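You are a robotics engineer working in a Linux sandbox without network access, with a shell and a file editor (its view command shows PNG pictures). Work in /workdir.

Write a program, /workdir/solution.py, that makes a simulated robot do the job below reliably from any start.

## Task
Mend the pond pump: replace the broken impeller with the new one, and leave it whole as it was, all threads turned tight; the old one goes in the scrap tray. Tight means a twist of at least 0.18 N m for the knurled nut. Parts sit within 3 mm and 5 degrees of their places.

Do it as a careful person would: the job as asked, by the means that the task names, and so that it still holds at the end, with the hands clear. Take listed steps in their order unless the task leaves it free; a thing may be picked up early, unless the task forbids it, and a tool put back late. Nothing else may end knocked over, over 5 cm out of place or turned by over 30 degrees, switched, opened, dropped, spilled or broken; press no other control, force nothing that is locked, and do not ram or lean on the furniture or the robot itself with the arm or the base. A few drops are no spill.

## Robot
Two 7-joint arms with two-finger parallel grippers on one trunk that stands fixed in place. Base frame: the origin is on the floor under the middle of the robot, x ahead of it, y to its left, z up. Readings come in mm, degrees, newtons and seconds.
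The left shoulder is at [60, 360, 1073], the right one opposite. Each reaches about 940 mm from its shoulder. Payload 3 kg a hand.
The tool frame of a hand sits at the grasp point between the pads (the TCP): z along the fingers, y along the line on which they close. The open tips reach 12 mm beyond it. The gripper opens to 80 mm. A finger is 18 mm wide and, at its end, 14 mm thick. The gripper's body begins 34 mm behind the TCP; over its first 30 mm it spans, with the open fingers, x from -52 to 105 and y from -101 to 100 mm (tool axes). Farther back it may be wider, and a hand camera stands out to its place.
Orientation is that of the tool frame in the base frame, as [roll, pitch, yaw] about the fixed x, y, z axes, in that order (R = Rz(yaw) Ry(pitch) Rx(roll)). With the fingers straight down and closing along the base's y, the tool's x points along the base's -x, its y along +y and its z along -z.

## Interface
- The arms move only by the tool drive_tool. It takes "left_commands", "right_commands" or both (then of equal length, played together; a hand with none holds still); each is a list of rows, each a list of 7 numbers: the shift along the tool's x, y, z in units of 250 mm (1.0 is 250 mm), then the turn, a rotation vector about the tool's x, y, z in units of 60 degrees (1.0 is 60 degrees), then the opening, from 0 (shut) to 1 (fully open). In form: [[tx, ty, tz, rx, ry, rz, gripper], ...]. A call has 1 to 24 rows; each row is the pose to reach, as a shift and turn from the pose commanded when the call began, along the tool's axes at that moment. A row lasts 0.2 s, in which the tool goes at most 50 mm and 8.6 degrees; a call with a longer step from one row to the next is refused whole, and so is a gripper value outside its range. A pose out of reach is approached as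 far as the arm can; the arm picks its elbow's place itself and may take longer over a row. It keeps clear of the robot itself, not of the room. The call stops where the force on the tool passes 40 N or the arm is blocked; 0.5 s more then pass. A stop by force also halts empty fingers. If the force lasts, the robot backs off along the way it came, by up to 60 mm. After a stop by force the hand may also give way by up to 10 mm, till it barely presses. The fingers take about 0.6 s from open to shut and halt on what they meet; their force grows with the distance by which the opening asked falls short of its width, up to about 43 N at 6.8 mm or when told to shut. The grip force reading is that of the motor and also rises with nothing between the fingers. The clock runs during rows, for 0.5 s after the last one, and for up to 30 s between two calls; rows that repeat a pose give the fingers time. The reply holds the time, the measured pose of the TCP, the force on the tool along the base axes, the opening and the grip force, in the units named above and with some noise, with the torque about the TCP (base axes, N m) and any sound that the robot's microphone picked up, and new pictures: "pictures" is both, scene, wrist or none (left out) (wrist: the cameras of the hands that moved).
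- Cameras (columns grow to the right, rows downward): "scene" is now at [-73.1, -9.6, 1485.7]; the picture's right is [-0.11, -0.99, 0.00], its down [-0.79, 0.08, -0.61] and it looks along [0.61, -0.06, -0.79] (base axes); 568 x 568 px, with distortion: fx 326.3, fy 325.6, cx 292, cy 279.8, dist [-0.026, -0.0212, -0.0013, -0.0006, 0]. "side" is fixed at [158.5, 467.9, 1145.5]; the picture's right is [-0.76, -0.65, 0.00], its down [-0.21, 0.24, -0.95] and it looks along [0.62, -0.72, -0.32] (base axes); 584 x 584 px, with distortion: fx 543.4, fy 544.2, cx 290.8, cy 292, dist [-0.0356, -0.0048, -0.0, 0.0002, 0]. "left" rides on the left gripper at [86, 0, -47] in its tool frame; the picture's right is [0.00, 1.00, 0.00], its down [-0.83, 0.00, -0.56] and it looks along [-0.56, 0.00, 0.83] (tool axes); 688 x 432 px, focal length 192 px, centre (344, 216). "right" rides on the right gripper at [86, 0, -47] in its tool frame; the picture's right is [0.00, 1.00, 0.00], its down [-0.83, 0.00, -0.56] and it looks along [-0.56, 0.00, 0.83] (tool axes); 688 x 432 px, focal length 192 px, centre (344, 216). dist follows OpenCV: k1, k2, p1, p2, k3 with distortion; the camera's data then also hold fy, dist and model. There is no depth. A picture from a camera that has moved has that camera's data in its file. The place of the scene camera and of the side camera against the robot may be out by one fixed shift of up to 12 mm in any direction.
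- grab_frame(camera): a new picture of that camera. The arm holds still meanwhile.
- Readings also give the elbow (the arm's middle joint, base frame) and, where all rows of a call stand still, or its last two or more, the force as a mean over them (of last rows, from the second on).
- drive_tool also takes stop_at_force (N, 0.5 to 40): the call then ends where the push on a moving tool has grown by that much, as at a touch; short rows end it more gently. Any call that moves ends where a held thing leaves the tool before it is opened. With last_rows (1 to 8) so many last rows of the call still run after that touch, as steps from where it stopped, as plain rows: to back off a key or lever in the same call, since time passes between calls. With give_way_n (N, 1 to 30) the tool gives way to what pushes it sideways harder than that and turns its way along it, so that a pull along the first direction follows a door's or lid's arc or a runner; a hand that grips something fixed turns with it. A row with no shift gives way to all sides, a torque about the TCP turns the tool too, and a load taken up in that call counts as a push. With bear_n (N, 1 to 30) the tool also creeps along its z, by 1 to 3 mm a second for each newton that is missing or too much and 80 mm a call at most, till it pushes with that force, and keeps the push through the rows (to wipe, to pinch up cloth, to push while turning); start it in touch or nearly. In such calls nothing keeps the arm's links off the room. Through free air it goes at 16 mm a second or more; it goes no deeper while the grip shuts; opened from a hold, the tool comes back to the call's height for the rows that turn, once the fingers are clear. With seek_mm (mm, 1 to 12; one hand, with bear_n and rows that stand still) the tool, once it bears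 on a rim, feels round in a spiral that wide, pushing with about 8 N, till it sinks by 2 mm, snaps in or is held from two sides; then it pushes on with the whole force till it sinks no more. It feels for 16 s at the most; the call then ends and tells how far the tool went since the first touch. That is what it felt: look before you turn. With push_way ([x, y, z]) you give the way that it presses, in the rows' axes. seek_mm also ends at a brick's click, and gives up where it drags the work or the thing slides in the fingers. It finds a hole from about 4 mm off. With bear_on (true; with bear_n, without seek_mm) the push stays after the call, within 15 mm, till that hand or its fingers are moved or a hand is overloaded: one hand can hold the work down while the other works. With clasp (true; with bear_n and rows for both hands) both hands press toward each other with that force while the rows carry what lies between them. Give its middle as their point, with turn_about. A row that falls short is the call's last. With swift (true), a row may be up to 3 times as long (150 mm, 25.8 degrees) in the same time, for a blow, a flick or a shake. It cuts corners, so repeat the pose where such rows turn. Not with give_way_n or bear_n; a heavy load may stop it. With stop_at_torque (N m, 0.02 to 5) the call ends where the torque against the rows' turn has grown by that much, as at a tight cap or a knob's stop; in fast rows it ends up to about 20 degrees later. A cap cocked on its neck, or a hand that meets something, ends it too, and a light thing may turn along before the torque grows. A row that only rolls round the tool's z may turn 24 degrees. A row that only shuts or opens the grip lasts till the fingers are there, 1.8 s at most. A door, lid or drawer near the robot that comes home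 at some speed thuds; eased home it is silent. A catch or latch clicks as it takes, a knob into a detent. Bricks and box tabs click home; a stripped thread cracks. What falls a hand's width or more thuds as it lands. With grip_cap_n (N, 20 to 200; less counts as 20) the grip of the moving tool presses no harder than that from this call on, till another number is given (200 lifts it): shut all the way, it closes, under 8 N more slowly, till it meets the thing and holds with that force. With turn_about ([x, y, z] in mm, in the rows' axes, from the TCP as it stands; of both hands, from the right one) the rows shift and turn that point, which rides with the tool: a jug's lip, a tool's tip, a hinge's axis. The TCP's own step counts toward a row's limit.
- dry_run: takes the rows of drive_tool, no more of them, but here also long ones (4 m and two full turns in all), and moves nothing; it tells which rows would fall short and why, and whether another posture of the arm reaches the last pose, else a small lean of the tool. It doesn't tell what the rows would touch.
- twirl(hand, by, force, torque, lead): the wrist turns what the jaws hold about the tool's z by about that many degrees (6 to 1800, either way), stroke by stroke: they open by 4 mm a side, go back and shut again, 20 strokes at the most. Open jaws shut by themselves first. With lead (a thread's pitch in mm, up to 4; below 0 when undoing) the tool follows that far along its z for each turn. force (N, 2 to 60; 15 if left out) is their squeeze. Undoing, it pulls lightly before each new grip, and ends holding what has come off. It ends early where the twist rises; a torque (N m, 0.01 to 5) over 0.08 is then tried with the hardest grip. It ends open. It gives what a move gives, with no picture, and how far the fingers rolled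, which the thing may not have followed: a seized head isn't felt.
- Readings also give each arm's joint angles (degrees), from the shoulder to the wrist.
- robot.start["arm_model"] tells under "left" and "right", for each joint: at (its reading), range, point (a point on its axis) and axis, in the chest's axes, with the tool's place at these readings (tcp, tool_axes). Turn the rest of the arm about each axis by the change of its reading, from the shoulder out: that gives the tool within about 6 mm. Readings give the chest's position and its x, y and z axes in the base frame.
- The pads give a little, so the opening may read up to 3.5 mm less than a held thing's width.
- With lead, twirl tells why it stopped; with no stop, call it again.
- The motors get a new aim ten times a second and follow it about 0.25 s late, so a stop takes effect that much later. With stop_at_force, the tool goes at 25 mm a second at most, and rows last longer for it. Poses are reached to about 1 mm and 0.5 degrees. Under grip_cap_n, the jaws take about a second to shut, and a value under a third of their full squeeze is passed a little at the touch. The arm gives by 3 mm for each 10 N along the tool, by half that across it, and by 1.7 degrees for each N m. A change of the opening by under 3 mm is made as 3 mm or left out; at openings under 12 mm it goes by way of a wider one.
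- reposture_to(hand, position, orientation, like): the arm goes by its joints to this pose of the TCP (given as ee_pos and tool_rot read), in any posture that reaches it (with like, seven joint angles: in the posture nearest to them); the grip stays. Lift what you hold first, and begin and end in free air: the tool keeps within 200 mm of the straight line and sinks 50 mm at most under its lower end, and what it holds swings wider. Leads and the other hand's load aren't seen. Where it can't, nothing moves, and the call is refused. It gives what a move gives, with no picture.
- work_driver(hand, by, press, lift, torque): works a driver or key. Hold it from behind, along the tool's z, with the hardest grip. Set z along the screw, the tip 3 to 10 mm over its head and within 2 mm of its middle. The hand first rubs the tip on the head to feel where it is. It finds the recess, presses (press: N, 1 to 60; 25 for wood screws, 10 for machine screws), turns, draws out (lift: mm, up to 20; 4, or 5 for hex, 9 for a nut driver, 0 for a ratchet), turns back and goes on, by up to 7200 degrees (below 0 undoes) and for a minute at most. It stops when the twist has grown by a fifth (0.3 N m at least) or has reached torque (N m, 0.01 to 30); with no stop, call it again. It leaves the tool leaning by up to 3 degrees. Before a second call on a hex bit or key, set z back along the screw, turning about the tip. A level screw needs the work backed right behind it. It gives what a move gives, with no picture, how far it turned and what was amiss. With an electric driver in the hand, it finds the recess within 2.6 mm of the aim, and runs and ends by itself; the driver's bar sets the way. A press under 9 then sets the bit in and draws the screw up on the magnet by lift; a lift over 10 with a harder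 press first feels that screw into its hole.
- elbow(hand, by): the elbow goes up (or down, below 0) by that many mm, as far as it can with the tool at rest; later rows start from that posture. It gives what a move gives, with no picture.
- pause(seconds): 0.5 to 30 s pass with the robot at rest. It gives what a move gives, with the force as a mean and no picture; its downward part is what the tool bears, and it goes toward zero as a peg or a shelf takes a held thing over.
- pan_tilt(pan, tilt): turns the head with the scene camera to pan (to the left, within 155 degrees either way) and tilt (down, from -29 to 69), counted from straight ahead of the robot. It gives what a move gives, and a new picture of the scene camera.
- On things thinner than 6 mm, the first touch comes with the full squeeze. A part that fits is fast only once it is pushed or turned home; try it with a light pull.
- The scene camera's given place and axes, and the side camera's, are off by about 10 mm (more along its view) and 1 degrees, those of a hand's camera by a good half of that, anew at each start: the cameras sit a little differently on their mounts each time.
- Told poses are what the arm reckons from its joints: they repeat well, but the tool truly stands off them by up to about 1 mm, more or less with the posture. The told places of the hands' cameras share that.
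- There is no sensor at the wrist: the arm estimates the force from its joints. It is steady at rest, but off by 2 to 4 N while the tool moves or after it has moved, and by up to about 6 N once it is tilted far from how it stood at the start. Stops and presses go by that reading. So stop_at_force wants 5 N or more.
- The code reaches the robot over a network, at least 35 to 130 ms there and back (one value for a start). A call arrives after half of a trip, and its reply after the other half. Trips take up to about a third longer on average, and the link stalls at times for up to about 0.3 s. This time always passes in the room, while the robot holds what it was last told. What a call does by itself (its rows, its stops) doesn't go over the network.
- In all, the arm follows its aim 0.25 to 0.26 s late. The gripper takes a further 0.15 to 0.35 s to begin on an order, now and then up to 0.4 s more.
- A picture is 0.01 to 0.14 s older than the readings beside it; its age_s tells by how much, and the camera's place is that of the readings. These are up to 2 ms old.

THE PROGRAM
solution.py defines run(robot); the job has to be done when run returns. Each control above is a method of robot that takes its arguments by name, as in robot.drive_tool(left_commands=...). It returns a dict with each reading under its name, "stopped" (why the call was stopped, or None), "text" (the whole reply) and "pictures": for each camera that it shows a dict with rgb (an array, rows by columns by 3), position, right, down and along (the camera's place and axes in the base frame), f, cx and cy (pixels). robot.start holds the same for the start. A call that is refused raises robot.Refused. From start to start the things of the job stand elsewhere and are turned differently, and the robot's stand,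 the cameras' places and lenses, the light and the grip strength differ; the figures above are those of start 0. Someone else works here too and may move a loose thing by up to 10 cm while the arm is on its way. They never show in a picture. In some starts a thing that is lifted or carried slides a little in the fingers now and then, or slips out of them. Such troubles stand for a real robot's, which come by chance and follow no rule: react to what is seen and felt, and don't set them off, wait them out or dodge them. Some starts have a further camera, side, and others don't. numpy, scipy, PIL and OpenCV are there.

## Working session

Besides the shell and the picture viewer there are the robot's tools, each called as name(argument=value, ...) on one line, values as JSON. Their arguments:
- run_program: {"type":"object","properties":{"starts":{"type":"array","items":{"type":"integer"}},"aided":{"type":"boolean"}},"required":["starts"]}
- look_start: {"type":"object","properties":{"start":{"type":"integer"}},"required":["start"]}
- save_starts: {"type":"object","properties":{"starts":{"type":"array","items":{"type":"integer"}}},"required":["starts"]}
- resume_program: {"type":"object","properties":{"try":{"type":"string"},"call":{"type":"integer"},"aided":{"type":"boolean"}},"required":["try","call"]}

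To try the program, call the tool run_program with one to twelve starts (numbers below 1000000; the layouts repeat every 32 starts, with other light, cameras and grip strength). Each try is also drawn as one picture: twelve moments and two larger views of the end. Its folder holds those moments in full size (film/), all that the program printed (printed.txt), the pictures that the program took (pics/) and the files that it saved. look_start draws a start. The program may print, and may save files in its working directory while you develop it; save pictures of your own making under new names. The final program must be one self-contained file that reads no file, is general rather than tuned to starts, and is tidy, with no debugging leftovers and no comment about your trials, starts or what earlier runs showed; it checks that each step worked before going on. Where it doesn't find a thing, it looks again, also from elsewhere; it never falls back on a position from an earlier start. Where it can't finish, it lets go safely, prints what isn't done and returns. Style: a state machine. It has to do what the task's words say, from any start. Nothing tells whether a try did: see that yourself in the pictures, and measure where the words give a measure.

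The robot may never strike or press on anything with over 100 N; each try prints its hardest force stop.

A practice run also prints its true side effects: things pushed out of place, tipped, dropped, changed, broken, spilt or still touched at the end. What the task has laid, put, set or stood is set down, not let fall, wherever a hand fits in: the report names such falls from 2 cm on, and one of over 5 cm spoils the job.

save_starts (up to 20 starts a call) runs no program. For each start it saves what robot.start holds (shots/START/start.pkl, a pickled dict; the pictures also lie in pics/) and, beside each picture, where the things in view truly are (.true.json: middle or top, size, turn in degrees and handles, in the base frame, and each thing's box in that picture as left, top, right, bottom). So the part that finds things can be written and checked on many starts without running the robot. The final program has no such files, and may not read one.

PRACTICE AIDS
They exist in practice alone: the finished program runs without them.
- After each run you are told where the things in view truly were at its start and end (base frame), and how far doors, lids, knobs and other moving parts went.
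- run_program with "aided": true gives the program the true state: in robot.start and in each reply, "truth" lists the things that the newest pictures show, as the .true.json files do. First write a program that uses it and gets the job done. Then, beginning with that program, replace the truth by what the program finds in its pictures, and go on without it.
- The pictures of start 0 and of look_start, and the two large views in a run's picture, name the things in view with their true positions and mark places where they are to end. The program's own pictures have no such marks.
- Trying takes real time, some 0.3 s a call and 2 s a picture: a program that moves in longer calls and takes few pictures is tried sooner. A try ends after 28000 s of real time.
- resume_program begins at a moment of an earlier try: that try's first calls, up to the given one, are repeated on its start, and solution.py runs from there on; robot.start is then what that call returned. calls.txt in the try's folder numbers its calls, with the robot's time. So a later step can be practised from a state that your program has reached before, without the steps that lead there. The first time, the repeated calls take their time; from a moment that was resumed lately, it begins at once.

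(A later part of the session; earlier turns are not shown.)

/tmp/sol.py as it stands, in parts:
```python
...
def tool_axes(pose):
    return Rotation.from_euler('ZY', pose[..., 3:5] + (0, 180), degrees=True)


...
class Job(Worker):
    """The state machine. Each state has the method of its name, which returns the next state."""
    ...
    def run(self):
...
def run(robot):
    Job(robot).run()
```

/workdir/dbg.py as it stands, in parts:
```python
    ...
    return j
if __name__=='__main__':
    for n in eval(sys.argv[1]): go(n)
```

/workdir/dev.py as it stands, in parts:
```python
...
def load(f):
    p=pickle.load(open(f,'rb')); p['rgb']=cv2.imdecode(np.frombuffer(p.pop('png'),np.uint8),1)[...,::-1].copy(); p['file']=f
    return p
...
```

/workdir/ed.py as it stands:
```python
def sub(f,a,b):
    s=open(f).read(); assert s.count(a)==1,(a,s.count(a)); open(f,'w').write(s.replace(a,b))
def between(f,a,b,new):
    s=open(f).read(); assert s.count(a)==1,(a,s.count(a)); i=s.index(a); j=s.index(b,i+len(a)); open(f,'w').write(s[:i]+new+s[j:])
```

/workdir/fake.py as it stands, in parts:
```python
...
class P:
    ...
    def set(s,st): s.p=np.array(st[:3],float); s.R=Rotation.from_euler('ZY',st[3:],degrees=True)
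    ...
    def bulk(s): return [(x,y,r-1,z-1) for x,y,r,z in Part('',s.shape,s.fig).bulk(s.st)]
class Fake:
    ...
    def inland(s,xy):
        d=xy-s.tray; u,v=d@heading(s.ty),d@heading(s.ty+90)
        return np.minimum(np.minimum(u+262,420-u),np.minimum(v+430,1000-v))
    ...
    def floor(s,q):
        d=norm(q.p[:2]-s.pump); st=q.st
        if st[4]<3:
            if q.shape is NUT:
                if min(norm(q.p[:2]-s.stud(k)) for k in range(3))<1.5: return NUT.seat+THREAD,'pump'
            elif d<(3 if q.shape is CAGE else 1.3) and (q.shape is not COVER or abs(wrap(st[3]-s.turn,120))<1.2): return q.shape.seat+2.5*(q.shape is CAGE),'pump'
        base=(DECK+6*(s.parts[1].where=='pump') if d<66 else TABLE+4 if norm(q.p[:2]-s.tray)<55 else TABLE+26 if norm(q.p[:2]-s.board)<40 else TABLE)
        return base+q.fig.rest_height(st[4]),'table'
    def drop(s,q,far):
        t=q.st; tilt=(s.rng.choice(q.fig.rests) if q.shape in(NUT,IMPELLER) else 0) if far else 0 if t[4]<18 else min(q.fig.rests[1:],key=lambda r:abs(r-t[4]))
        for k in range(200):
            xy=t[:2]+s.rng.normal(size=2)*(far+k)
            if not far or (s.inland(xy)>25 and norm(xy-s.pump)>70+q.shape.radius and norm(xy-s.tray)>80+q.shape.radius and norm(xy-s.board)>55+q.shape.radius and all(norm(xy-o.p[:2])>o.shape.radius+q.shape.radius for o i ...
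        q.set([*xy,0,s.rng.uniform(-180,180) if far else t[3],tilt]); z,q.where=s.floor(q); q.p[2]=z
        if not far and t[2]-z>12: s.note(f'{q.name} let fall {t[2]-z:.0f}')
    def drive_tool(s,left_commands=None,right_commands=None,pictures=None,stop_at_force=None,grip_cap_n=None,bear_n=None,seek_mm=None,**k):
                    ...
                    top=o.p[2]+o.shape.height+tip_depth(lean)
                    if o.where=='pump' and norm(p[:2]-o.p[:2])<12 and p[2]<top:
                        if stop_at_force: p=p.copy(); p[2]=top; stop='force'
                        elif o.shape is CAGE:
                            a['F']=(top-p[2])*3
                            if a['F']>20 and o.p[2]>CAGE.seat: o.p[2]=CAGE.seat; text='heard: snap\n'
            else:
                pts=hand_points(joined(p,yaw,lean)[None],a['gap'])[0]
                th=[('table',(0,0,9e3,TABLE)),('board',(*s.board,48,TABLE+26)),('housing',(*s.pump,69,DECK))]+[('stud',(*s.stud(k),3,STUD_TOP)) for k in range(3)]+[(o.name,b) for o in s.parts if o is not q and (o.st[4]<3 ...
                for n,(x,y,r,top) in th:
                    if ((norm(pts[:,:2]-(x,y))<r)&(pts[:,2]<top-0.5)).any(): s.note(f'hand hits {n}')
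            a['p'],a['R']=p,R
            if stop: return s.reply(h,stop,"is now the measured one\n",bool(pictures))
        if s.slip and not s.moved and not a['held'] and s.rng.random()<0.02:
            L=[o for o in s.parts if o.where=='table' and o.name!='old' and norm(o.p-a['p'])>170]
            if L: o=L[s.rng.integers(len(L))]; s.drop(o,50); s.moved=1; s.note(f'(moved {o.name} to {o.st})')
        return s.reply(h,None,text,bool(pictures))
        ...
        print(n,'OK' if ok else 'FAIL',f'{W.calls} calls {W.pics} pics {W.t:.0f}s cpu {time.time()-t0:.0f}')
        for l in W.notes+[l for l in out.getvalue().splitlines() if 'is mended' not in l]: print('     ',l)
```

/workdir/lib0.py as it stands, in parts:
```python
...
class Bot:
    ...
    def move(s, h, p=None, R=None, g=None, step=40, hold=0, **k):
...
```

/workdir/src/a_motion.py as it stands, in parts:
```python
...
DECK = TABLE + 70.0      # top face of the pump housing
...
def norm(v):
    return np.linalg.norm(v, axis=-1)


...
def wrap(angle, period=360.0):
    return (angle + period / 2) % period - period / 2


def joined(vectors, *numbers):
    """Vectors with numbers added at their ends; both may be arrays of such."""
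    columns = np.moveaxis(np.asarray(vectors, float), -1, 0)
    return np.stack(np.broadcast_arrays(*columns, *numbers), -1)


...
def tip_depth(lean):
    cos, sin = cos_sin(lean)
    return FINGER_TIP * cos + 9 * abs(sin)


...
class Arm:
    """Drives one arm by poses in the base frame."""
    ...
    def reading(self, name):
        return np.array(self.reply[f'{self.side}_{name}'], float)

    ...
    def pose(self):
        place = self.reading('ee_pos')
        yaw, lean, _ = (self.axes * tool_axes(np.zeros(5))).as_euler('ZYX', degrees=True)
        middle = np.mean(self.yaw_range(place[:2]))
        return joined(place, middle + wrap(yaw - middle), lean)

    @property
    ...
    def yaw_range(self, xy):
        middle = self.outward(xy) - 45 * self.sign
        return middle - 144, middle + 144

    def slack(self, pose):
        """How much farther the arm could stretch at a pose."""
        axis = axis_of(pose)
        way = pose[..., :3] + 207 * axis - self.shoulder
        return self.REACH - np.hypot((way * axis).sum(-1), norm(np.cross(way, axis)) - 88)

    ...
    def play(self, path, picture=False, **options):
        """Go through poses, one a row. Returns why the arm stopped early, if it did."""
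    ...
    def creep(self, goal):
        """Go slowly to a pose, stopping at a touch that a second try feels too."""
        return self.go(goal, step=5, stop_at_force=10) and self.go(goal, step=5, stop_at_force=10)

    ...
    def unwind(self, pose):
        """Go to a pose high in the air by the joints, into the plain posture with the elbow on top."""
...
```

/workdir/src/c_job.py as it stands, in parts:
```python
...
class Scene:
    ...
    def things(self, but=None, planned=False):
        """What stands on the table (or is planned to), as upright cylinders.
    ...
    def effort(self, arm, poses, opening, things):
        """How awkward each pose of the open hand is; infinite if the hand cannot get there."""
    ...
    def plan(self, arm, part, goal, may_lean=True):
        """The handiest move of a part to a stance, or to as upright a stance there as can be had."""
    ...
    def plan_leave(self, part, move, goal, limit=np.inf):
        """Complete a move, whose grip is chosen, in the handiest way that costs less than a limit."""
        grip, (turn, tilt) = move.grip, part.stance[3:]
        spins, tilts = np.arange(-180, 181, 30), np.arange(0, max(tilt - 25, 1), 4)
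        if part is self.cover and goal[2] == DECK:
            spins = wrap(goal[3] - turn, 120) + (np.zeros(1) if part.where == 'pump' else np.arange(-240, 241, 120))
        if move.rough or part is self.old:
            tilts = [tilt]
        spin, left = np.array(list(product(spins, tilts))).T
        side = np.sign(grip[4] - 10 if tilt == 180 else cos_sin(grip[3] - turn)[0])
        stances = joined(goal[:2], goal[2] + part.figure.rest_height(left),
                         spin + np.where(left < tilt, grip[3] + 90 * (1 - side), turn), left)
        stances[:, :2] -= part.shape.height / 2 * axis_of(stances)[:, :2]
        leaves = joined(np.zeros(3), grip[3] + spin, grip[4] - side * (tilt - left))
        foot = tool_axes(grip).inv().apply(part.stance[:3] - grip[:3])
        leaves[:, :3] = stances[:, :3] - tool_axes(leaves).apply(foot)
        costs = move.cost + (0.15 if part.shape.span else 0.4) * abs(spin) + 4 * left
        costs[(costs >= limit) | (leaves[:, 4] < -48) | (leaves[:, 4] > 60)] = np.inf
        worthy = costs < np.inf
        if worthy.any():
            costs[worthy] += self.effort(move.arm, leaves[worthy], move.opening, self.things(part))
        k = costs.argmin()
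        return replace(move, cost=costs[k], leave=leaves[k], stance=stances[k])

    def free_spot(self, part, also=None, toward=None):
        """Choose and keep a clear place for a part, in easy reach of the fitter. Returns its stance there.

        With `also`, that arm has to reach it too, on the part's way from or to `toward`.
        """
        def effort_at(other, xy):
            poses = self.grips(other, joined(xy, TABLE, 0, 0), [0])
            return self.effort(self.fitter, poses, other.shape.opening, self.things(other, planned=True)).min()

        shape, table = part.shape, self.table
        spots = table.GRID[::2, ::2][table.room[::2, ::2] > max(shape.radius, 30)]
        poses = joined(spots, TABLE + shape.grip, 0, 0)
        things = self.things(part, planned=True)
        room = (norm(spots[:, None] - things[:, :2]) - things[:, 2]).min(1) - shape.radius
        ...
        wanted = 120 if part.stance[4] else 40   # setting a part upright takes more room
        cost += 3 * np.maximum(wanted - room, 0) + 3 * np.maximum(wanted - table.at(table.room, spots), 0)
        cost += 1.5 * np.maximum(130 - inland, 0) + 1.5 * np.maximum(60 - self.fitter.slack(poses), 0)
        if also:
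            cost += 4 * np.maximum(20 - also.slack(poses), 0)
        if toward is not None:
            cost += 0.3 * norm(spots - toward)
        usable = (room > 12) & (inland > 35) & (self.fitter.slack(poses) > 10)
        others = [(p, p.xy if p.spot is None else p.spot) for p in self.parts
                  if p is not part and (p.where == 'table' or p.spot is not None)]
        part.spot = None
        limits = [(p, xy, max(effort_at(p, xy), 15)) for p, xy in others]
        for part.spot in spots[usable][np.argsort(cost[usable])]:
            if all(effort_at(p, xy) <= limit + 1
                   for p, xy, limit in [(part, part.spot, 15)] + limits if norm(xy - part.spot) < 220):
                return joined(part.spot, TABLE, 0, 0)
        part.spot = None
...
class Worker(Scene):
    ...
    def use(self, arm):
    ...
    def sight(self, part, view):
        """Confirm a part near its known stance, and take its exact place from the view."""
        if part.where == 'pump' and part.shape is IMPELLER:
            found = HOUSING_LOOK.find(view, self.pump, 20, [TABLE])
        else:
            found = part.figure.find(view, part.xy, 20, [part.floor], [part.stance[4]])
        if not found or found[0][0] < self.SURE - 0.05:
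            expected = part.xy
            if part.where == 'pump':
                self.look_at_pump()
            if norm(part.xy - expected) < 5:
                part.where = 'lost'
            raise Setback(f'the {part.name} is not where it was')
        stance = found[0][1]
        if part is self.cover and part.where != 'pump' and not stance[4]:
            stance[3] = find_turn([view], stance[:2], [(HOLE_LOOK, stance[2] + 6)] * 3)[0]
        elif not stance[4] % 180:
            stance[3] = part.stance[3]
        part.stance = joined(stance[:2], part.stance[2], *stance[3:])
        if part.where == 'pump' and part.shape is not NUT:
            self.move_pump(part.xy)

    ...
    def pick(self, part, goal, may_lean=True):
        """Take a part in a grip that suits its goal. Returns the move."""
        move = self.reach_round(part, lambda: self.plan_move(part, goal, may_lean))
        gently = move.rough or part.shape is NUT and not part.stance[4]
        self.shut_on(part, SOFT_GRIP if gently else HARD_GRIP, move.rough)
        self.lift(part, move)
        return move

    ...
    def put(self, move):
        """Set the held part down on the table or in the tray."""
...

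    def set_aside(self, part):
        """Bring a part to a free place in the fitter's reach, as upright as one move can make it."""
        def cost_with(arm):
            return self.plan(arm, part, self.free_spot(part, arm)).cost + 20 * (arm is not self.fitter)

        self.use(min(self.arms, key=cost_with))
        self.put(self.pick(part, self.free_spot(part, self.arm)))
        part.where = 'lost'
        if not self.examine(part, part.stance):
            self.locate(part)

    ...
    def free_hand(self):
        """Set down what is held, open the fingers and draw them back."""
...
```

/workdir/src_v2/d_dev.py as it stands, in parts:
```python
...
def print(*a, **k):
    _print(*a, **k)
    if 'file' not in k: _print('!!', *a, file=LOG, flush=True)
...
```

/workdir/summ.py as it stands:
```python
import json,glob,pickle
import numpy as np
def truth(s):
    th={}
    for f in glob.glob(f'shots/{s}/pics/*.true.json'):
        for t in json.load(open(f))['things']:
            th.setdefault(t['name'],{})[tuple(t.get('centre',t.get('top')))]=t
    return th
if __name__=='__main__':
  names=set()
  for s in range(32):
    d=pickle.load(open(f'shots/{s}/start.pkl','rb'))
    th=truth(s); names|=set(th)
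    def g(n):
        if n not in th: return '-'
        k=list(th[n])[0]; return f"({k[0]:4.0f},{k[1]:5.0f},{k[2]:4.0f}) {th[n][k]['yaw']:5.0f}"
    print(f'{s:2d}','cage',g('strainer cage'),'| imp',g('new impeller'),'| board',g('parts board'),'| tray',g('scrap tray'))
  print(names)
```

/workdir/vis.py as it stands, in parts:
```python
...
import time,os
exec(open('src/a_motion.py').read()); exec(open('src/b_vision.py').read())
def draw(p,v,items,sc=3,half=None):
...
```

```bash
cd /workdir && python3 - <<'E'
from ed import *
f='src/c_job.py'
sub('src/a_motion.py','''        middle = np.mean(self.yaw_range(place[:2]))
        return joined(place, middle + wrap(yaw - middle), lean)
''','''        return joined(place, self.unwound(place[:2], yaw), lean)
''')
sub('src/a_motion.py','''    def slack(self, pose):''','''    def unwound(self, xy, yaw):
        """The same yaw, as near to the middle of the wrist's range as full turns bring it."""
        middle = np.mean(self.yaw_range(xy))
        return middle + wrap(yaw - middle)

    def slack(self, pose):''')
sub(f,'''        costs[(costs >= limit) |''','''        if move.rough and part is not self.old:   # it has to be set upright from there
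            next_grips = joined(goal[:2], goal[2] + 17, self.fitter.unwound(goal[:2], turn + spin), 40)
            costs += np.minimum(self.effort(self.fitter, next_grips, part.shape.opening, self.things(part)), 200)
        costs[(costs >= limit) |''')
sub(f,'''    def free_spot(self, part, also=None, toward=None):''','''    def free_spot(self, part, also=None, toward=None, away=None):''')
sub(f,'''        With `also`, that arm has to reach it too, on the part's way from or to `toward`.
''','''        With `also`, that arm has to reach it too, on the part's way from or to `toward`.
        With `away`, it leaves room for the hand round that place.
''')
sub(f,'''        others = [(p, p.xy if p.spot is None''','''        if away is not None:
            usable &= norm(spots - away) > 150 + shape.radius
        others = [(p, p.xy if p.spot is None''')
between(f,'''    def set_aside(self, part):''','''        part.where = 'lost'
        if not self.examine''','''    def set_aside(self, part, away=None):
        """Bring a part to a free place in the fitter's reach, as upright as one move can make it.

        If no hand can get at it, its nearest neighbour is moved away instead.
        """
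        costs = [self.plan(arm, part, self.free_spot(part, arm, away=away)).cost + 20 * (arm is not self.fitter)
                 for arm in self.arms]
        gaps = {p: norm(p.xy - part.xy) - p.shape.radius for p in self.parts if p.where == 'table' and p is not part}
        if min(costs) == np.inf and away is None and min(gaps.values(), default=np.inf) < 120:
            self.set_aside(min(gaps, key=gaps.get), away=part.xy)
            return
        self.use(self.arms[np.argmin(costs)])
        self.put(self.pick(part, self.free_spot(part, self.arm, away=away)))
''')
sub('fake.py',"""        for k in range(200):
            xy=t[:2]+s.rng.normal(size=2)*(far+k)
            if not far or (s.inland(xy)>25 and norm(xy-s.pump)>70+q.shape.radius and norm(xy-s.tray)>80+q.shape.radius and norm(xy-s.board)>55+q.shape.radius and all(norm(xy-o.p[:2])>o.shape.radius+q.shape.radius for o in s.parts if o is not q)): break
        q.set([*xy,0,s.rng.uniform(-180,180) if far else t[3],tilt]); z,q.where=s.floor(q); q.p[2]=z
""","""        for k in range(200):
            xy=t[:2]+s.rng.normal(size=2)*(far+k); q.set([*xy,0,s.rng.uniform(-180,180) if far else t[3],tilt])
            if not far or all(s.inland(c)>25 and norm(c-s.pump)>70+r and norm(c-s.tray)>80+r and norm(c-s.board)>55+r and all(norm(c-o.p[:2])>o.shape.radius+r for o in s.parts if o is not q) for c,r in [(np.array(b[:2]),b[2]) for b in q.bulk()]): break
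        z,q.where=s.floor(q); q.p[2]=z
""")
sub('fake.py',"('housing',(*s.pump,69,DECK))","('housing',(*s.pump,69,DECK-8)),('housing',(*s.pump,64,DECK))")
sub('fake.py',"""        for l in W.notes+[l for l in out.getvalue().splitlines() if 'is mended' not in l]: print('     ',l)""","""        for l in W.notes+list(dict.fromkeys(l for l in out.getvalue().splitlines() if 'is mended' not in l)):
            if not ok or not any(w in l for w in ('(slip','(moved','slipped out','not where it was','@free_hand.jaws')): print('     ',l[:150])""")
E
cat > ff.sh <<'E'
#!/bin/bash
a=$1; b=$2; m=$(( (a+b)/2 ))
OMP_NUM_THREADS=1 python3 fake.py "range($a,$m)" ${3:-0.2} > /tmp/f1.txt 2>&1 &
sleep 1; OMP_NUM_THREADS=1 python3 fake.py "range($m,$b)" ${3:-0.2} > /tmp/f2.txt 2>&1; wait
cat /tmp/f1.txt /tmp/f2.txt | awk '/^[0-9]+ OK/{h=$0; n++; next} /^[0-9]+ FAIL/{h=""} {if(h!=""){print h; h=""} print} END{print n" OK"}'
E
chmod +x ff.sh; ./ff.sh 32 64
```

```text
34 FAIL 811 calls 210 pics 1561s cpu 29
      (moved new to [609.5 225.6 740.  -40.4   0. ]) @survey
      (slip new to [ 668.4  220.4  784.2 -129.4  125. ]) @new_in.install.bring_over.travel
      (slip new to [608.7  59.1 784.2  37.2 125. ]) @new_in.install.set_aside.put.bring_over.travel
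      new let fall 15 @new_in.install.set_aside.put.let_go.jaws
      (slip new to [613.   92.  784.2  80.2 125. ]) @new_in.install.set_aside.put.bring_over.travel.creep
      Trying to seat the new impeller: the new impeller slipped out of the fingers.
      Trying to seat the new impeller: the new impeller is out of reach.
      Not done: seat the new impeller; seat the cover; turn the nuts tight; slide the pump back to its place; press the cage on
35 FAIL 677 calls 207 pics 1426s cpu 31
      (slip nut to [ 570.2 -292.2  740.    81.5    0. ]) @nuts_off.put.bring_over.travel
      (moved new to [840.6  61.7 740.  -63.8   0. ]) @free_hand.jaws
      (slip new to [631.9  45.9 784.2  47.5 125. ]) @new_in.install.bring_over.travel
      (slip new to [634.8  82.  784.2 -12.2 125. ]) @new_in.install.set_aside.put.bring_over.travel
      Trying to undo the nuts: the knurled nut slipped out of the fingers.
      Trying to seat the new impeller: the new impeller is not where it was.
      Trying to seat the new impeller: the new impeller slipped out of the fingers.
      Trying to seat the new impeller: the new impeller is out of reach.
      Not done: seat the new impeller; seat the cover; turn the nuts tight; slide the pump back to its place; press the cage on
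38 OK 491 calls 83 pics 977s cpu 8
      hand hits cage @nuts_on.install.set_aside.pick.reach_round.look.travel.creep
      hand hits cage @nuts_on.install.set_aside.pick.reach_round.look.travel
      hand hits cage @nuts_on.install.set_aside.pick.reach_round
      hand hits cage @nuts_on.install.set_aside.pick.reach_round.creep
      hand hits cage @nuts_on.install.set_aside.pick.shut_on.jaws
39 OK 575 calls 110 pics 1187s cpu 17
      hand hits cage @nuts_on.install.set_aside.pick.reach_round.creep
      hand hits cage @nuts_on.install.set_aside.pick.shut_on.jaws
      hand hits cage @nuts_on.install.set_aside.pick.reach_round.look.travel
      hand hits cage @nuts_on.install.set_aside.pick.reach_round
      hand hits cage @nuts_on.install.set_aside.put.bring_over.travel
41 FAIL 451 calls 83 pics 924s cpu 11
      (moved cage to [ 792.2  542.8  740.  -158.3    0. ]) @nuts_off.look_at_pump.look_round.look.travel
      (slip nut to [853.9  77.3 752.5 -60.9  90. ]) @nuts_off.put.bring_over.travel
      (slip new to [712.1  29.7 749.6 -35.3  70. ]) @new_in.install.set_aside.put.bring_over.travel
      (slip new to [ 661.9  -35.3  784.2 -116.3  125. ]) @new_in.install.set_aside.put.bring_over.travel
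      Trying to undo the nuts: the knurled nut slipped out of the fingers.
      Trying to seat the new impeller: the new impeller slipped out of the fingers.
      Trying to turn the nuts tight: the knurled nut is out of reach.
      Not done: turn the nuts tight; slide the pump back to its place; press the cage on
43 FAIL 514 calls 90 pics 1045s cpu 12
      (moved new to [ 662.   391.   749.6 -167.8   70. ]) @survey.calibrate.look_round.look.travel
      (slip cage to [883.2 216.8 740.  -93.    0. ]) @cage_off.put.bring_over.travel
      (slip nut to [ 737.7  270.1  745.1 -126.9   47. ]) @nuts_off.put.bring_over.travel
      (slip nut to [615.7 248.5 756.6 179.6 180. ]) @tidy_up.set_aside.put.bring_over.travel
      Trying to take the cage off: the strainer cage slipped out of the fingers.
      Trying to undo the nuts: the knurled nut slipped out of the fingers.
      Trying to press the cage on: the strainer cage is out of reach.
      Not done: press the cage on
46 FAIL 704 calls 219 pics 1573s cpu 31
      (moved new to [ 792.5  438.1  784.2 -174.8  125. ]) @nuts_off.look_at_pump.look_round.look.travel
      (slip nut to [ 720.9 -101.9  756.6 -149.   180. ]) @nuts_off.put.bring_over.travel
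      (slip nut to [699.4 235.3 756.6  11.  180. ]) @nuts_off.put.bring_over.travel
      (slip new to [700.1 -78.2 784.2 157.8 125. ]) @new_in.install.set_aside.put.bring_over.travel
      Trying to undo the nuts: the knurled nut slipped out of the fingers.
      Trying to seat the new impeller: the new impeller is not where it was.
      Trying to seat the new impeller: the new impeller slipped out of the fingers.
      Trying to seat the new impeller: the new impeller is out of reach.
      Not done: seat the new impeller; seat the cover; turn the nuts tight; slide the pump back to its place; press the cage on
50 OK 515 calls 86 pics 1029s cpu 6
      hand hits cage @nuts_off.put.bring_over.travel.creep
      hand hits cage @nuts_off.put.bring_over.travel
      hand hits cage @nuts_off.put.feel_down.rise
      hand hits cage @nuts_off.put.let_go.jaws
      hand hits cage @nuts_off.put.let_go
      hand hits cage @nuts_on.install.pick.reach_round.creep
      hand hits cage @nuts_on.install.pick.shut_on.jaws
      hand hits cage @nuts_on.install.bring_over.travel
51 OK 650 calls 134 pics 1293s cpu 12
      nut hits new @nuts_off.put.bring_over.travel
      hand hits cover @free_hand
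      new let fall 12 @new_in.install.set_aside.put.let_go.jaws
      hand hits nut @new_in.install.set_aside.put.let_go
      new hits nut @new_in.install.set_aside.pick.shut_on.jaws
      Trying to seat the new impeller: the new impeller is out of reach.
53 FAIL 85 calls 23 pics 186s cpu 5
      (moved new to [ 597.6  439.6  784.2 -142.3  125. ]) @survey
      (slip nut to [762.4 138.3 752.5  28.2  90. ]) @nuts_off.put.bring_over.travel
      Trying to undo the nuts: the knurled nut slipped out of the fingers.
      Trying to undo the nuts: the knurled nut is out of reach.
      Not done: undo the nuts; take the cover off; put the broken impeller in the tray; seat the new impeller; seat the cover; turn the nuts tight; slide th
54 FAIL 220 calls 48 pics 481s cpu 7
      (moved new to [854.7 237.4 749.6 -79.4  70. ]) @survey.locate.examine.scan.look_round.look.travel
      (slip cage to [ 737.6 -458.3  740.     0.1    0. ]) @cage_off.put.bring_over.travel
      (slip nut to [ 644.7 -212.9  740.    46.8    0. ]) @nuts_off.put.bring_over.travel
      (slip nut to [699.7  12.7 745.1  71.8  47. ]) @nuts_off.put.bring_over.travel
      Trying to take the cage off: the strainer cage slipped out of the fingers.
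      Trying to undo the nuts: the knurled nut slipped out of the fingers.
      Trying to take the cover off: there is no free place for the pump cover.
      Not done: take the cover off; put the broken impeller in the tray; seat the new impeller; seat the cover; turn the nuts tight; slide the pump back to 
56 FAIL 87 calls 28 pics 198s cpu 5
      (moved new to [949.  154.6 784.2 -95.2 125. ]) @survey
      (slip nut to [ 679.4   -1.6  756.6 -121.4  180. ]) @nuts_off.put.bring_over.travel
      Trying to undo the nuts: the knurled nut slipped out of the fingers.
      Trying to undo the nuts: the knurled nut is out of reach.
      Not done: undo the nuts; take the cover off; put the broken impeller in the tray; seat the new impeller; seat the cover; turn the nuts tight; slide th
57 FAIL 869 calls 253 pics 1697s cpu 49
      (moved new to [ 527.7  501.6  784.2 -171.3  125. ]) @nuts_off.unscrew.stroke.jaws
      (slip nut to [690.4 503.  745.1 -92.6  47. ]) @nuts_off.put.bring_over.travel
      (slip old to [608.3 321.4 749.6 169.6  70. ]) @old_out.put.bring_over.travel
      (slip old to [615.4 335.7 749.6 -61.   70. ]) @old_out.put.bring_over.travel
      hands near @old_out.use.calibrate.look_round.look.travel
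      Trying to undo the nuts: the knurled nut slipped out of the fingers.
      Trying to put the broken impeller in the tray: the broken impeller slipped out of the fingers.
      Trying to seat the new impeller: the new impeller is not where it was.
      Trying to seat the new impeller: the new impeller is out of reach.
      Not done: seat the new impeller; seat the cover; turn the nuts tight; slide the pump back to its place; press the cage on
60 OK 776 calls 169 pics 1486s cpu 23
      Trying to seat the new impeller: the new impeller is out of reach.
61 OK 596 calls 118 pics 1231s cpu 17
      hand hits board @new_in.install.set_aside.pick.reach_round.creep
      hand hits board @new_in.install.set_aside.pick.shut_on.jaws
23 OK
```

```bash
cd /workdir && cat > dbg2.py <<'E'
import sys,io,contextlib,traceback
import fake; from fake import *
def go(n,slip=0.2,mx=8):
    W=fake.W=Fake(n,slip,False); W.job=j=Job(W); L=[]
    pu=Job.put
    def put(s,m):
        if s.held.stance[4]:
            L.append(f'{s.held.name[:8]} {s.arm.side[0]} {s.held.stance} cost {m.cost:.0f} r{m.rough:d} g{m.grip} l{m.leave} -> {m.stance}')
            if len(L)>=mx: raise KeyboardInterrupt
        return pu(s,m)
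    Job.put=put
    with contextlib.redirect_stdout(io.StringIO()):
        try: j.run()
        except KeyboardInterrupt: pass
    Job.put=pu
    print(n,'pump',j.pump,'tray',j.tray,'board',W.board,'fitter',j.fitter.side,[(p.name[-6:],p.xy.round().tolist()) for p in j.parts if p.where=='table'])
    for l in L: print('  ',' '.join(l.split()))
    return j
if __name__=='__main__':
    for n in eval(sys.argv[1]): go(n,mx=6)
E
python3 dbg2.py "[34,46,57]"; python3 dbg.py "[53,56,43]"
```

```text
34 pump [745.9 160.9] tray [ 822. -138.] board [713. 302.] fitter left [('r cage', [738.0, 532.0]), (' cover', [666.0, -44.0]), ('ed nut', [778.0, 372.0]), ('ed nut', [714.0, 396.0]), ('ed nut', [650.0, 380.0])]
   new impe l [ 668.3 220.5 784.2 -129.4 125. ] cost 1115 r1 g[ 650.6 199. 755.8 -189.4 28. ] l[634. 68. 755.8 -99.4 28. ] -> [612.5 85.7 784.2 -39.4 125. ]
   new impe l [612.7 85.9 784.2 -39.4 125. ] cost 929 r1 g[634.2 68.2 755. 65.6 -16. ] l[634. 68. 755. 65.6 -16. ] -> [612.5 85.7 784.2 -39.4 125. ]
   new impe l [612.2 85.6 784.2 -39.4 125. ] cost 929 r1 g[633.8 67.9 755. 65.6 -16. ] l[634. 68. 755. 65.6 -16. ] -> [612.5 85.7 784.2 -39.4 125. ]
   new impe l [612.7 85.8 784.2 -39.4 125. ] cost 929 r1 g[634.2 68.2 755. 65.6 -16. ] l[634. 68. 755. 65.6 -16. ] -> [612.5 85.7 784.2 -39.4 125. ]
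   new impe l [612.4 85.6 784.2 -39.4 125. ] cost 929 r1 g[633.9 67.9 755. 65.6 -16. ] l[634. 68. 755. 65.6 -16. ] -> [612.5 85.7 784.2 -39.4 125. ]
   new impe l [612.9 85.5 784.2 -39.4 125. ] cost 928 r1 g[634.4 67.8 755. 65.6 -16. ] l[634. 68. 755. 65.6 -16. ] -> [612.5 85.7 784.2 -39.4 125. ]
46 pump [738.1  91.1] tray [ 849. -157.] board [863. 373.] fitter left [('r cage', [730.0, 620.0]), (' cover', [754.0, 308.0]), ('ed nut', [721.0, -102.0]), ('ed nut', [700.0, 235.0]), ('ed nut', [730.0, 476.0])]
   new impe l [ 792.6 437.9 784.2 -174.8 125. ] cost 951 r1 g[764.8 435.4 753. 95.2 0. ] l[682. -52. 753. 65.2 0. ] -> [ 707.3 -63.7 784.2 -204.8 125. ]
   new impe r [700. -78.1 784.2 157.8 125. ] cost 449 r0 g[646.5 -56.3 755.9 157.8 44. ] l[685.5 -43.4 803.2 67.8 -45. ] -> [674.5 -70.5 745.9 67.8 36. ]
   new impe r [674.3 -70.7 749.6 67.8 70. ] cost 302 r0 g[696.3 -16.7 770.8 67.8 -12. ] l[688.2 -36.8 796. 67.8 -46. ] -> [674.5 -70.5 745.9 67.8 36. ]
   new impe r [674.4 -70.4 749.6 67.8 70. ] cost 304 r0 g[696.4 -16.4 770.8 67.8 -12. ] l[688.2 -36.8 796. 67.8 -46. ] -> [674.5 -70.5 745.9 67.8 36. ]
   new impe r [674.5 -70.4 749.6 67.8 70. ] cost 304 r0 g[696.5 -16.5 770.8 67.8 -12. ] l[688.2 -36.8 796. 67.8 -46. ] -> [674.5 -70.5 745.9 67.8 36. ]
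   new impe r [674.7 -70.6 749.6 67.8 70. ] cost 304 r0 g[696.7 -16.7 770.8 67.8 -12. ] l[688.2 -36.8 796. 67.8 -46. ] -> [674.4 -70.5 745.9 67.8 36. ]
57 pump [723.1 340.7] tray [785.  14.] board [2000.    0.] fitter left [('r cage', [698.0, 700.0]), (' cover', [650.0, 148.0]), ('ed nut', [602.0, 460.0]), ('ed nut', [754.0, 508.0]), ('ed nut', [690.0, 494.0])]
   broken i l [608.1 321.4 749.6 169.6 70. ] cost 424 r0 g[550.8 331.9 770.8 -10.4 0. ] l[759.1 18.7 774.8 -10.4 0. ] -> [816.4 8.3 753.6 169.6 70. ]
   broken i l [615.2 335.8 749.6 -61. 70. ] cost 620 r1 g[ 630.7 307.9 755.9 -166. 32. ] l[ 634. -84. 755.9 -166. 32. ] -> [618.5 -56.1 749.6 -61. 70. ]
   broken i r [618.5 -56.2 749.6 -61. 70. ] cost 444 r0 g[ 646.7 -107.2 770.8 119. -4. ] l[762. 1.2 774.8 29. -4. ] -> [ 812.9 29.5 753.6 -151. 70. ]
   new impe l [ 527.7 501.6 784.2 -171.3 125. ] cost 345 r0 g[474.5 493.4 755.6 8.7 -24. ] l[ 574.9 262. 795.7 -171.3 57. ] -> [538.7 256.4 746.9 8.7 44. ]
   new impe l [538.8 256.7 749.6 8.7 70. ] cost 178 r0 g[ 596.4 265.5 770.8 -171.3 8. ] l[ 571.5 261.4 801.7 -171.3 58. ] -> [550.5 258.2 743.4 8.7 20. ]
   new impe l [550.4 257.8 749.6 8.7 70. ] cost 184 r0 g[ 608. 266.6 770.8 -171.3 12. ] l[ 573.3 261.7 800.7 -171.3 58. ] -> [548.3 257.9 744.1 8.7 24. ]
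53 knurled nut [762.5 138.3 752.5  28.2  90. ] xy [773.1 144. ] goal [570. 316. 740.   0.   0.] True left run.tidy_up.set_aside.pick.reach_round.<lambda>
   pump [710.1 212. ] d 93.0 tray [829. -29.] fitter left
   others [('r cage', [562.0, 596.0]), ('peller', [562.0, 412.0])]
   left 0 slack 101.0 n 0 inf [ 770.   142.3  755.7 -331.8  -48. ]
   left 1 slack 115.0 n 0 inf [ 770.   142.3  755.7 -346.8  -48. ]
   right 0 slack -3.0 n 0 inf [ 770.   142.3  755.7 -331.8  -48. ]
   right 1 slack -3.0 n 0 inf [ 770.   142.3  755.7 -346.8  -48. ]
56 knurled nut [ 679.3   -1.6  756.6 -121.4  180. ] xy [679.3  -1.6] goal [ 514. -252.  740.    0.    0.] True left run.tidy_up.set_aside.pick.reach_round.<lambda>
   pump [656.9 -82.8] d 84.0 tray [ 716. -386.] fitter right
   others [('r cage', [554.0, -484.0]), ('peller', [945.0, 110.0])]
   left 0 slack 139.0 n 0 inf [ 679.3   -1.6  755.7 -346.4  -48. ]
   left 1 slack 139.0 n 0 inf [ 679.3   -1.6  755.7 -346.4  -48. ]
   right 0 slack 140.0 n 0 inf [ 679.3   -1.6  755.7 -346.4  -48. ]
   right 1 slack 140.0 n 0 inf [ 679.3   -1.6  755.7 -346.4  -48. ]
43 strainer cage [883.1 216.8 740.  -93.    0. ] xy [883.1 216.8] goal [586. 316. 740.   0.   0.] True left run.cage_on.install.set_aside.pick.reach_round.<lambda>
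   pump [727.3 161.1] d 165.0 tray [778. -61.] fitter left
   others []
   left 0 slack -47.0 n 0 inf [ 883.1  216.8  808.  -273.   -48. ]
   left 1 slack 29.0 n 9 148.0 [ 883.1  216.8  755.6 -168.    24. ]
   right 0 slack -147.0 n 0 inf [ 883.1  216.8  808.  -273.   -48. ]
   right 1 slack -131.0 n 0 inf [ 883.1  216.8  755.7 -348.   -48. ]
```

```bash
cd /workdir && cp solution.py /tmp/solution_v2.py && cat src/a_motion.py > solution.py && cat >> solution.py <<'E'

def run(robot):
    np.set_printoptions(precision=1, suppress=True)
    a, b = Arm(robot, 'left'), Arm(robot, 'right')
    a.unwind(np.array([640., 420, 950, 0, 0])); a.opening = 37
    for yaw, lean in [(0, 0), (0, -24), (0, -32), (0, -40), (0, -50), (0, -60), (-170, 0), (-170, 45), (-170, 55), (-170, 62), (-170, 70), (-170, 78)]:
        if lean == 0: a.go(joined(a.aim[:4], 0))
        print(a.go(np.array([660., 420, 850, yaw, lean])))
        s = a.creep(np.array([660., 420, 745, yaw, lean]))
        a.play([a.aim] * 3)
        print(yaw, lean, 'height', round(a.pose[2] - 740, 1), 'tip', round(float(tip_depth(lean)), 1), a.pose, a.reading('contact_force'), a.reading('wrist_torque'), s, a.reading('elbow'))
        if lean in (-40, 62): robot.grab_frame(camera='side')
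        a.go(joined(a.aim[:2], 850, *a.aim[3:]))
    a.go(np.array([660., 420, 950, -170, 0]))
    a.go(np.array([400., 230, 980, -170, 0]))
    for yaw in (-140, -50, 40):
        a.go(np.array([400., 230, 980, yaw, 0]), wait=2); robot.grab_frame(camera='side')
E
```

```text
(no output)
```

run_program(starts=[0], aided=true)

```text
start 0: the program ran to its end; ended at 112 s after 73 calls; force stops 1, the hardest at 40 N; side effects: none; picture: runs/018_start0/film.png
truly, at the start (base frame, mm): pump housing middle [685.0, -97.0, 783.0], turned -123.0 degrees; new impeller middle [670.0, 197.0, 774.0], turned -33.0 degrees; pump cover middle [676.0, -84.0, 826.0], turned -123.0 degrees; knurled nut middle [648.0, -126.0, 824.0], turned -123.0 degrees; knurled nut middle [653.0, -38.0, 824.0], turned -123.0 degrees; strainer cage middle [676.0, -83.0, 840.0], turned -123.0 degrees; scrap tray top [746.0, -339.0, 744.0], turned -97.0 degrees; parts board middle [810.0, 187.0, 753.0], turned -97.0 degrees
truly, at the end (base frame, mm): pump housing middle [685.0, -97.0, 783.0], turned -123.0 degrees; new impeller middle [670.0, 197.0, 774.0], turned -33.0 degrees; pump cover middle [676.0, -84.0, 826.0], turned -123.0 degrees; knurled nut middle [648.0, -126.0, 824.0], turned -123.0 degrees; knurled nut middle [653.0, -38.0, 824.0], turned -123.0 degrees; strainer cage middle [676.0, -83.0, 840.0], turned -123.0 degrees; scrap tray top [746.0, -339.0, 744.0], turned -97.0 degrees
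None
0 0 height 12.6 tip 12.0 [660.1 419.2 752.6  -0.1   0. ] [1.  0.4 0.5] [ 0.1  0.1 -0. ] stopped in row 2 (left hand): the force on the tool changed by as much as was asked; the commanded pose now lies on the row's line, as far along as the tool got [ 325.1  378.9 1263. ]
None
0 -24 height 15.1 tip 14.6 [660.4 419.2 755.1  -0.2 -23.9] [ 0.2  2.8 -0.6] [-0.2 -0.  -0.1] stopped in row 3 (left hand): the force on the tool changed by as much as was asked; the commanded pose now lies on the row's line, as far along as the tool got [ 324.   402.  1261.1]
None
0 -32 height 15.5 tip 14.9 [660.5 419.6 755.5  -0.1 -31.9] [1.3 1.8 0.3] [-0.1  0.   0.1] stopped in row 3 (left hand): the force on the tool changed by as much as was asked; the commanded pose now lies on the row's line, as far along as the tool got [ 328.   423.1 1248.1]
None
0 -40 height 25.0 tip 15.0 [660.2 418.8 765.    0.1 -39.5] [0.3 2.8 0.7] [-0.1 -0.1 -0.1] out of reach [ 330.8  436.  1238.1]
out of reach
0 -50 height 107.5 tip 14.6 [662.4 420.6 847.5   0.4 -44.8] [-0.4  4.   0.8] [-0.2 -0.2 -0. ] out of reach [ 293.   434.1 1290. ]
out of reach
0 -60 height 108.0 tip 13.8 [663.6 420.9 848.    0.5 -44.8] [-0.3  3.8  0.4] [-0.2 -0.2 -0.1] out of reach [ 292.9  432.  1289.9]
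None
-170 0 height 12.6 tip 12.0 [ 660.4  420.5  752.6 -170.     0.2] [ 1.6 -0.2  0.7] [-0.   0.1  0. ] stopped in row 2 (left hand): the force on the tool changed by as much as was asked; the commanded pose now lies on the row's line, as far along as the tool got [ 314.   459.9 1253. ]
None
-170 45 height 15.1 tip 14.8 [ 660.3  420.4  755.1 -170.2   44.9] [1.1 2.8 0.5] [-0.2 -0.  -0.1] stopped in row 3 (left hand): the force on the tool changed by as much as was asked; the commanded pose now lies on the row's line, as far along as the tool got [ 263.1  584.  1197.2]
None
-170 55 height 29.4 tip 14.3 [ 660.3  419.6  769.4 -169.7   54.8] [0.8 4.4 0.4] [-0.1 -0.1 -0.3] out of reach [ 230.9  623.9 1162. ]
None
-170 62 height 100.9 tip 13.6 [ 660.9  420.3  840.9 -169.9   60.4] [0.1 4.1 0.4] [-0.1 -0.1 -0.1] out of reach [ 204.1  625.  1198. ]
out of reach
-170 70 height 108.3 tip 12.6 [ 661.8  419.5  848.3 -169.7   61. ] [-0.3  5.  -0.1] [-0.1 -0.2 -0.3] out of reach [ 199.  629. 1196.]
out of reach
-170 78 height 109.4 tip 11.3 [ 662.5  419.2  849.4 -169.7   61. ] [0.1 4.7 0.2] [-0.1 -0.2 -0.3] out of reach [ 197.2  632.  1190. ]
```

```bash
cd /workdir && ls runs/018_start0 runs/018_start0/pics && cut -c1-260 runs/018_start0/calls.txt | sed -n '17,32p;42,75p'; python3 -c "
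import pickle,numpy as np
s=pickle.load(open('shots/0/start.pkl','rb'))
m=s['arm_model']['left']; print(m)"; cat reach.py | head -60
```

```text
runs/018_start0:
calls.txt
film
film.png
pics
printed.txt
solution.py

runs/018_start0/pics:
000_left.json
000_left.png
000_right.json
000_right.png
000_scene.json
000_scene.png
000_side.json
000_side.png
027_side.json
027_side.png
068_side.json
068_side.png
086_side.json
086_side.png
088_side.json
088_side.png
090_side.json
090_side.png
17 32.4 s drive_tool
18 33.9 s drive_tool
19 38.0 s drive_tool
20 39.1 s drive_tool
21 40.5 s drive_tool
22 40.6 s grab_frame
23 41.8 s drive_tool
24 42.7 s drive_tool
25 43.7 s drive_tool
26 44.6 s drive_tool
27 46.0 s drive_tool
28 46.8 s drive_tool
29 47.7 s drive_tool
30 48.7 s drive_tool
31 49.7 s drive_tool
32 51.0 s drive_tool
42 77.1 s drive_tool
43 78.2 s drive_tool
44 79.4 s drive_tool
45 80.4 s drive_tool
46 84.3 s drive_tool
47 85.3 s drive_tool
48 86.7 s drive_tool
49 87.8 s drive_tool
50 88.6 s drive_tool
51 89.6 s drive_tool
52 90.7 s drive_tool
53 92.1 s drive_tool
54 92.2 s grab_frame
55 92.9 s drive_tool
56 93.7 s drive_tool
57 94.9 s drive_tool
58 95.8 s drive_tool
59 97.2 s drive_tool
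60 98.0 s drive_tool
61 98.7 s drive_tool
62 99.7 s drive_tool
63 100.6 s drive_tool
64 102.0 s drive_tool
65 102.8 s drive_tool
66 104.9 s drive_tool
67 107.3 s drive_tool
68 108.7 s drive_tool
69 108.7 s grab_frame
70 110.5 s drive_tool
71 110.6 s grab_frame
72 112.4 s drive_tool
73 112.4 s grab_frame
{'at': [19.22, 6.3, 4.6, 118.74, -0.61, 54.95, 24.18], 'range': [[-164.0, 164.0], [-99.0, 99.0], [-164.0, 164.0], [6.0, 174.0], [-164.0, 164.0], [-33.0, 179.0], [-209.0, 119.0]], 'point': [[60.0, 360.0, 0.0], [60.0, 360.0, 0.0], [92.7, 348.6, 314.1], [167.7, 315.4, 305.1], [498.3, 168.2, 152.3], [498.3, 168.2, 152.3], [578.6, 132.2, 45.3]], 'axis': [[0.0, 0.0, -1.0], [0.3292, 0.9442, 0.0], [-0.1036, 0.0361, -0.994], [0.4035, 0.915, -0.0088], [-0.7473, 0.3351, 0.5738], [0.4091, 0.9125, 0.0], [-0.0005, 0.0003, 1.0]], 'slides': [False, False, False, False, False, False, False], 'tcp': [578.7, 132.1, -54.7], 'tool_axes': [[-1.0, -0.0006, -0.0005], [-0.0006, 1.0, -0.0003], [0.0005, -0.0003, -1.0]]}
from summ import truth
import numpy as np
for s in range(32):
    th=truth(s)
    c=np.array(list(th['pump cover'])[0][:2]); yaw=list(th['pump cover'].values())[0]['yaw']
    n=[c+51*np.array([np.cos(np.radians(yaw+a)),np.sin(np.radians(yaw+a))]) for a in (0,120,240)]
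    L=np.array([60,360]);R=np.array([60,-360])
    f=lambda p:'%3.0f/%3.0f'%(np.linalg.norm(p-L),np.linalg.norm(p-R))
    imp=np.array(list(th['new impeller'])[0][:2]); tr=np.array(list(th['scrap tray'])[0][:2])
    print(s,'c',f(c),'nuts',[f(p) for p in n],'imp',f(imp),'tray',f(tr))
```

```bash
cd /workdir && python3 -c "
import cv2,numpy as np
I=[cv2.imread(f'runs/018_start0/pics/{n:03d}_side.png') for n in (27,68,86,88,90)]
I.append(I[0]*0)
cv2.imwrite('pics/m.png',np.vstack([np.hstack(I[:3]),np.hstack(I[3:])]))"
```

```text
(no output)
```

View /workdir/pics/m.png

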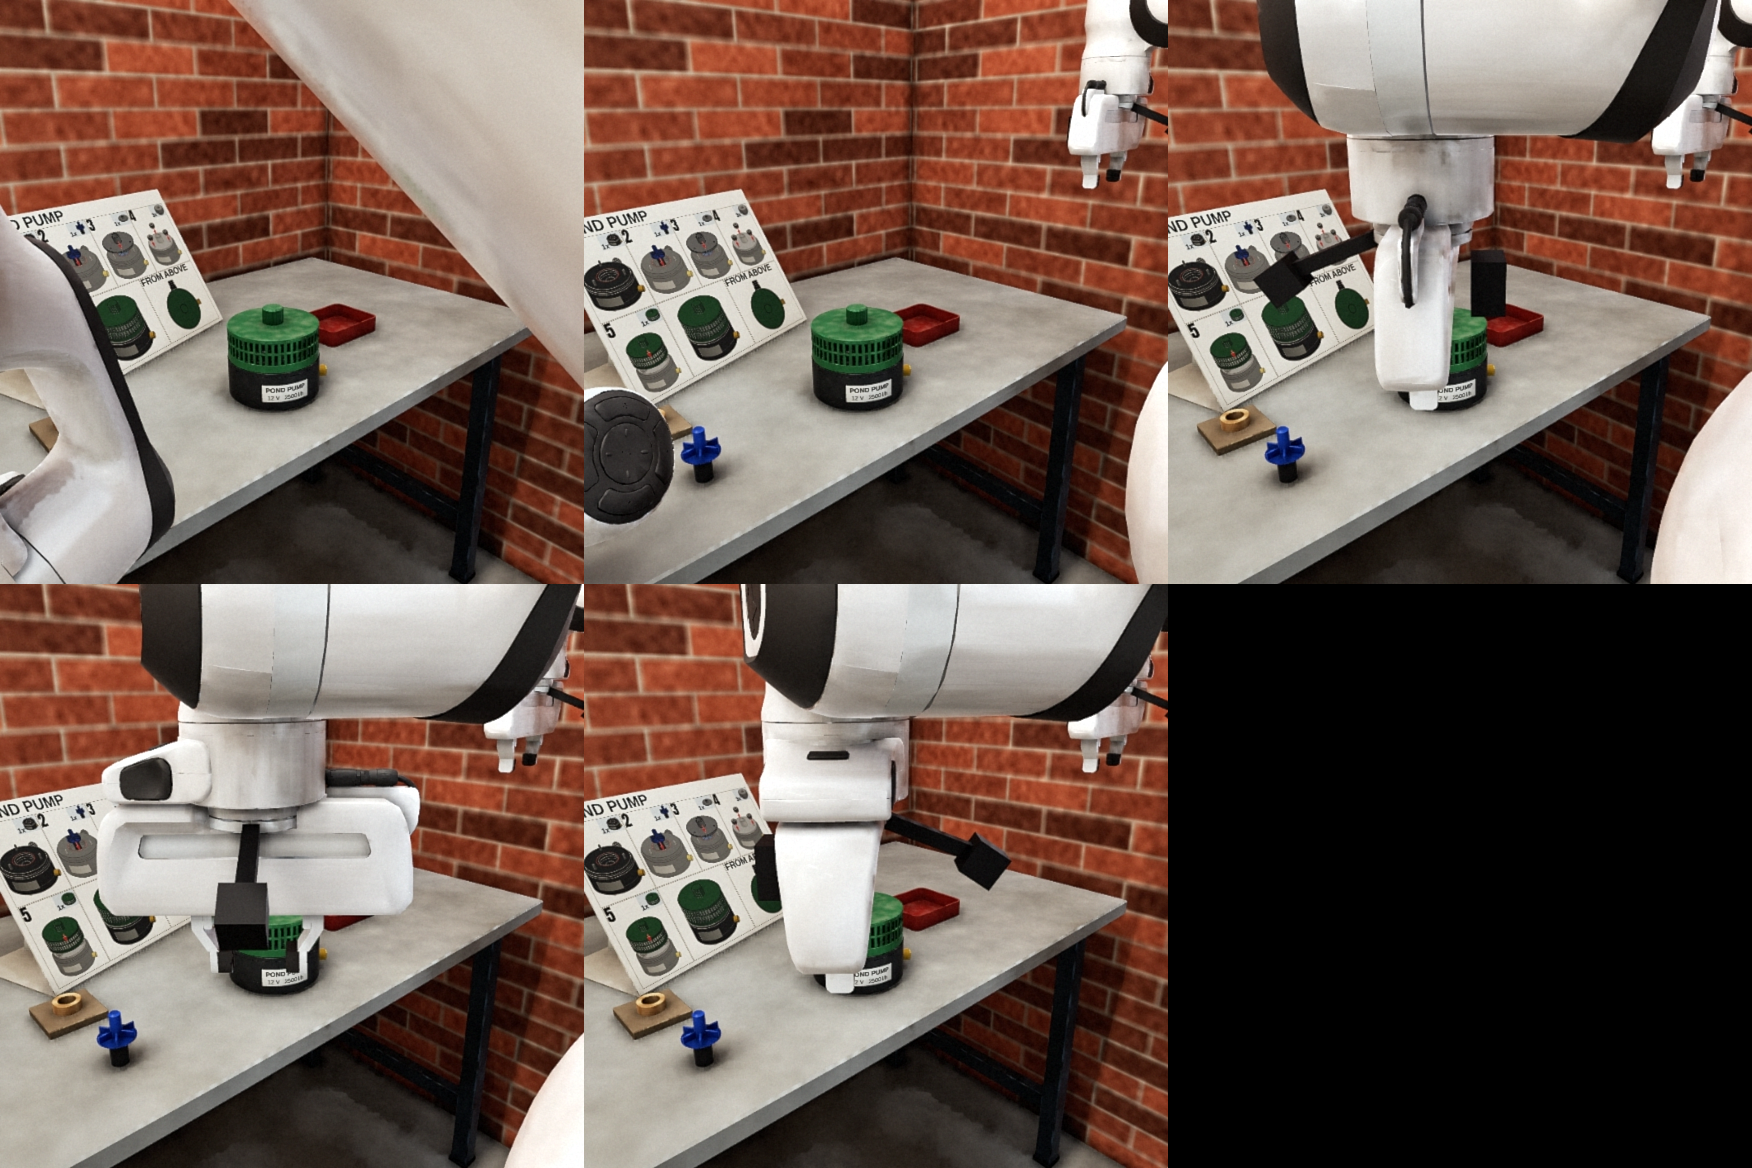

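```bash
cd /workdir && cat > /tmp/ov.py <<'E'
import cv2,numpy as np,json,sys
sys.path.insert(0,'/tmp'); from sol import *
out=[]
for n,yaw in ((86,-140),(88,-50),(90,40)):
    I=cv2.imread(f'runs/018_start0/pics/{n:03d}_side.png'); c=json.load(open(f'runs/018_start0/pics/{n:03d}_side.json'))
    if n==86: print(c)
    S=2.5; I=cv2.resize(I,None,fx=S,fy=S,interpolation=cv2.INTER_CUBIC)
    pose=np.array([400,230,980,yaw,0.]); A=np.array([c['right'],c['down'],c['along']])
    def px(p):
        q=(pose[:3]+tool_axes(pose).apply(p)-c['position']+np.array(eval(sys.argv[1]))@A)@A.T
        return (cv2.projectPoints(q.reshape(-1,3),np.zeros(3),np.zeros(3),np.array([[c['f'],0,c['cx']],[0,c['fy'],c['cy']],[0,0,1.]]),np.array(c['dist']))[0].reshape(-1,2)*S).astype(int)
    half=18.5
    P=[(x,s*y,z) for x in(-9,9) for s in(-1,1) for y,z in [(half,12),(half+14,12),(half+17,-4),(half+28,-20)]]
    P+=[(x,y,-34) for x in(-20,20) for y in(-100,-50,0,50,100)]+[(x,y,-100) for x in(-31,31) for y in(-100,0,100)]
    P+=[(x,y,z) for x,z in((77,-53),(96,-40),(108,-59),(89,-71)) for y in(-14,14)]+[(x,y,z) for x in(-52,-34) for y in (-20,20) for z in(-60,-100)]
    for p in px(np.array(P,float)): cv2.circle(I,tuple(map(int,p)),3,(0,255,255),-1)
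    out.append(I[350:1100,200:1100])
cv2.imwrite('pics/m.png',np.vstack([np.hstack(out[:2]),np.hstack([out[2],out[2]*0])]))
E
python3 /tmp/ov.py "[0,0,0]"
```

```text
{'position': [158.5, 467.9, 1145.5], 'right': [-0.7604, -0.6495, 0.0], 'down': [-0.2062, 0.2414, -0.9483], 'along': [0.6159, -0.721, -0.3175], 'f': 543.4, 'cx': 290.8, 'cy': 292.0, 'fy': 544.2, 'dist': [-0.0356, -0.0048, -0.0, 0.0002, 0], 'model': 'radial', 'age_s': 0.076}
```

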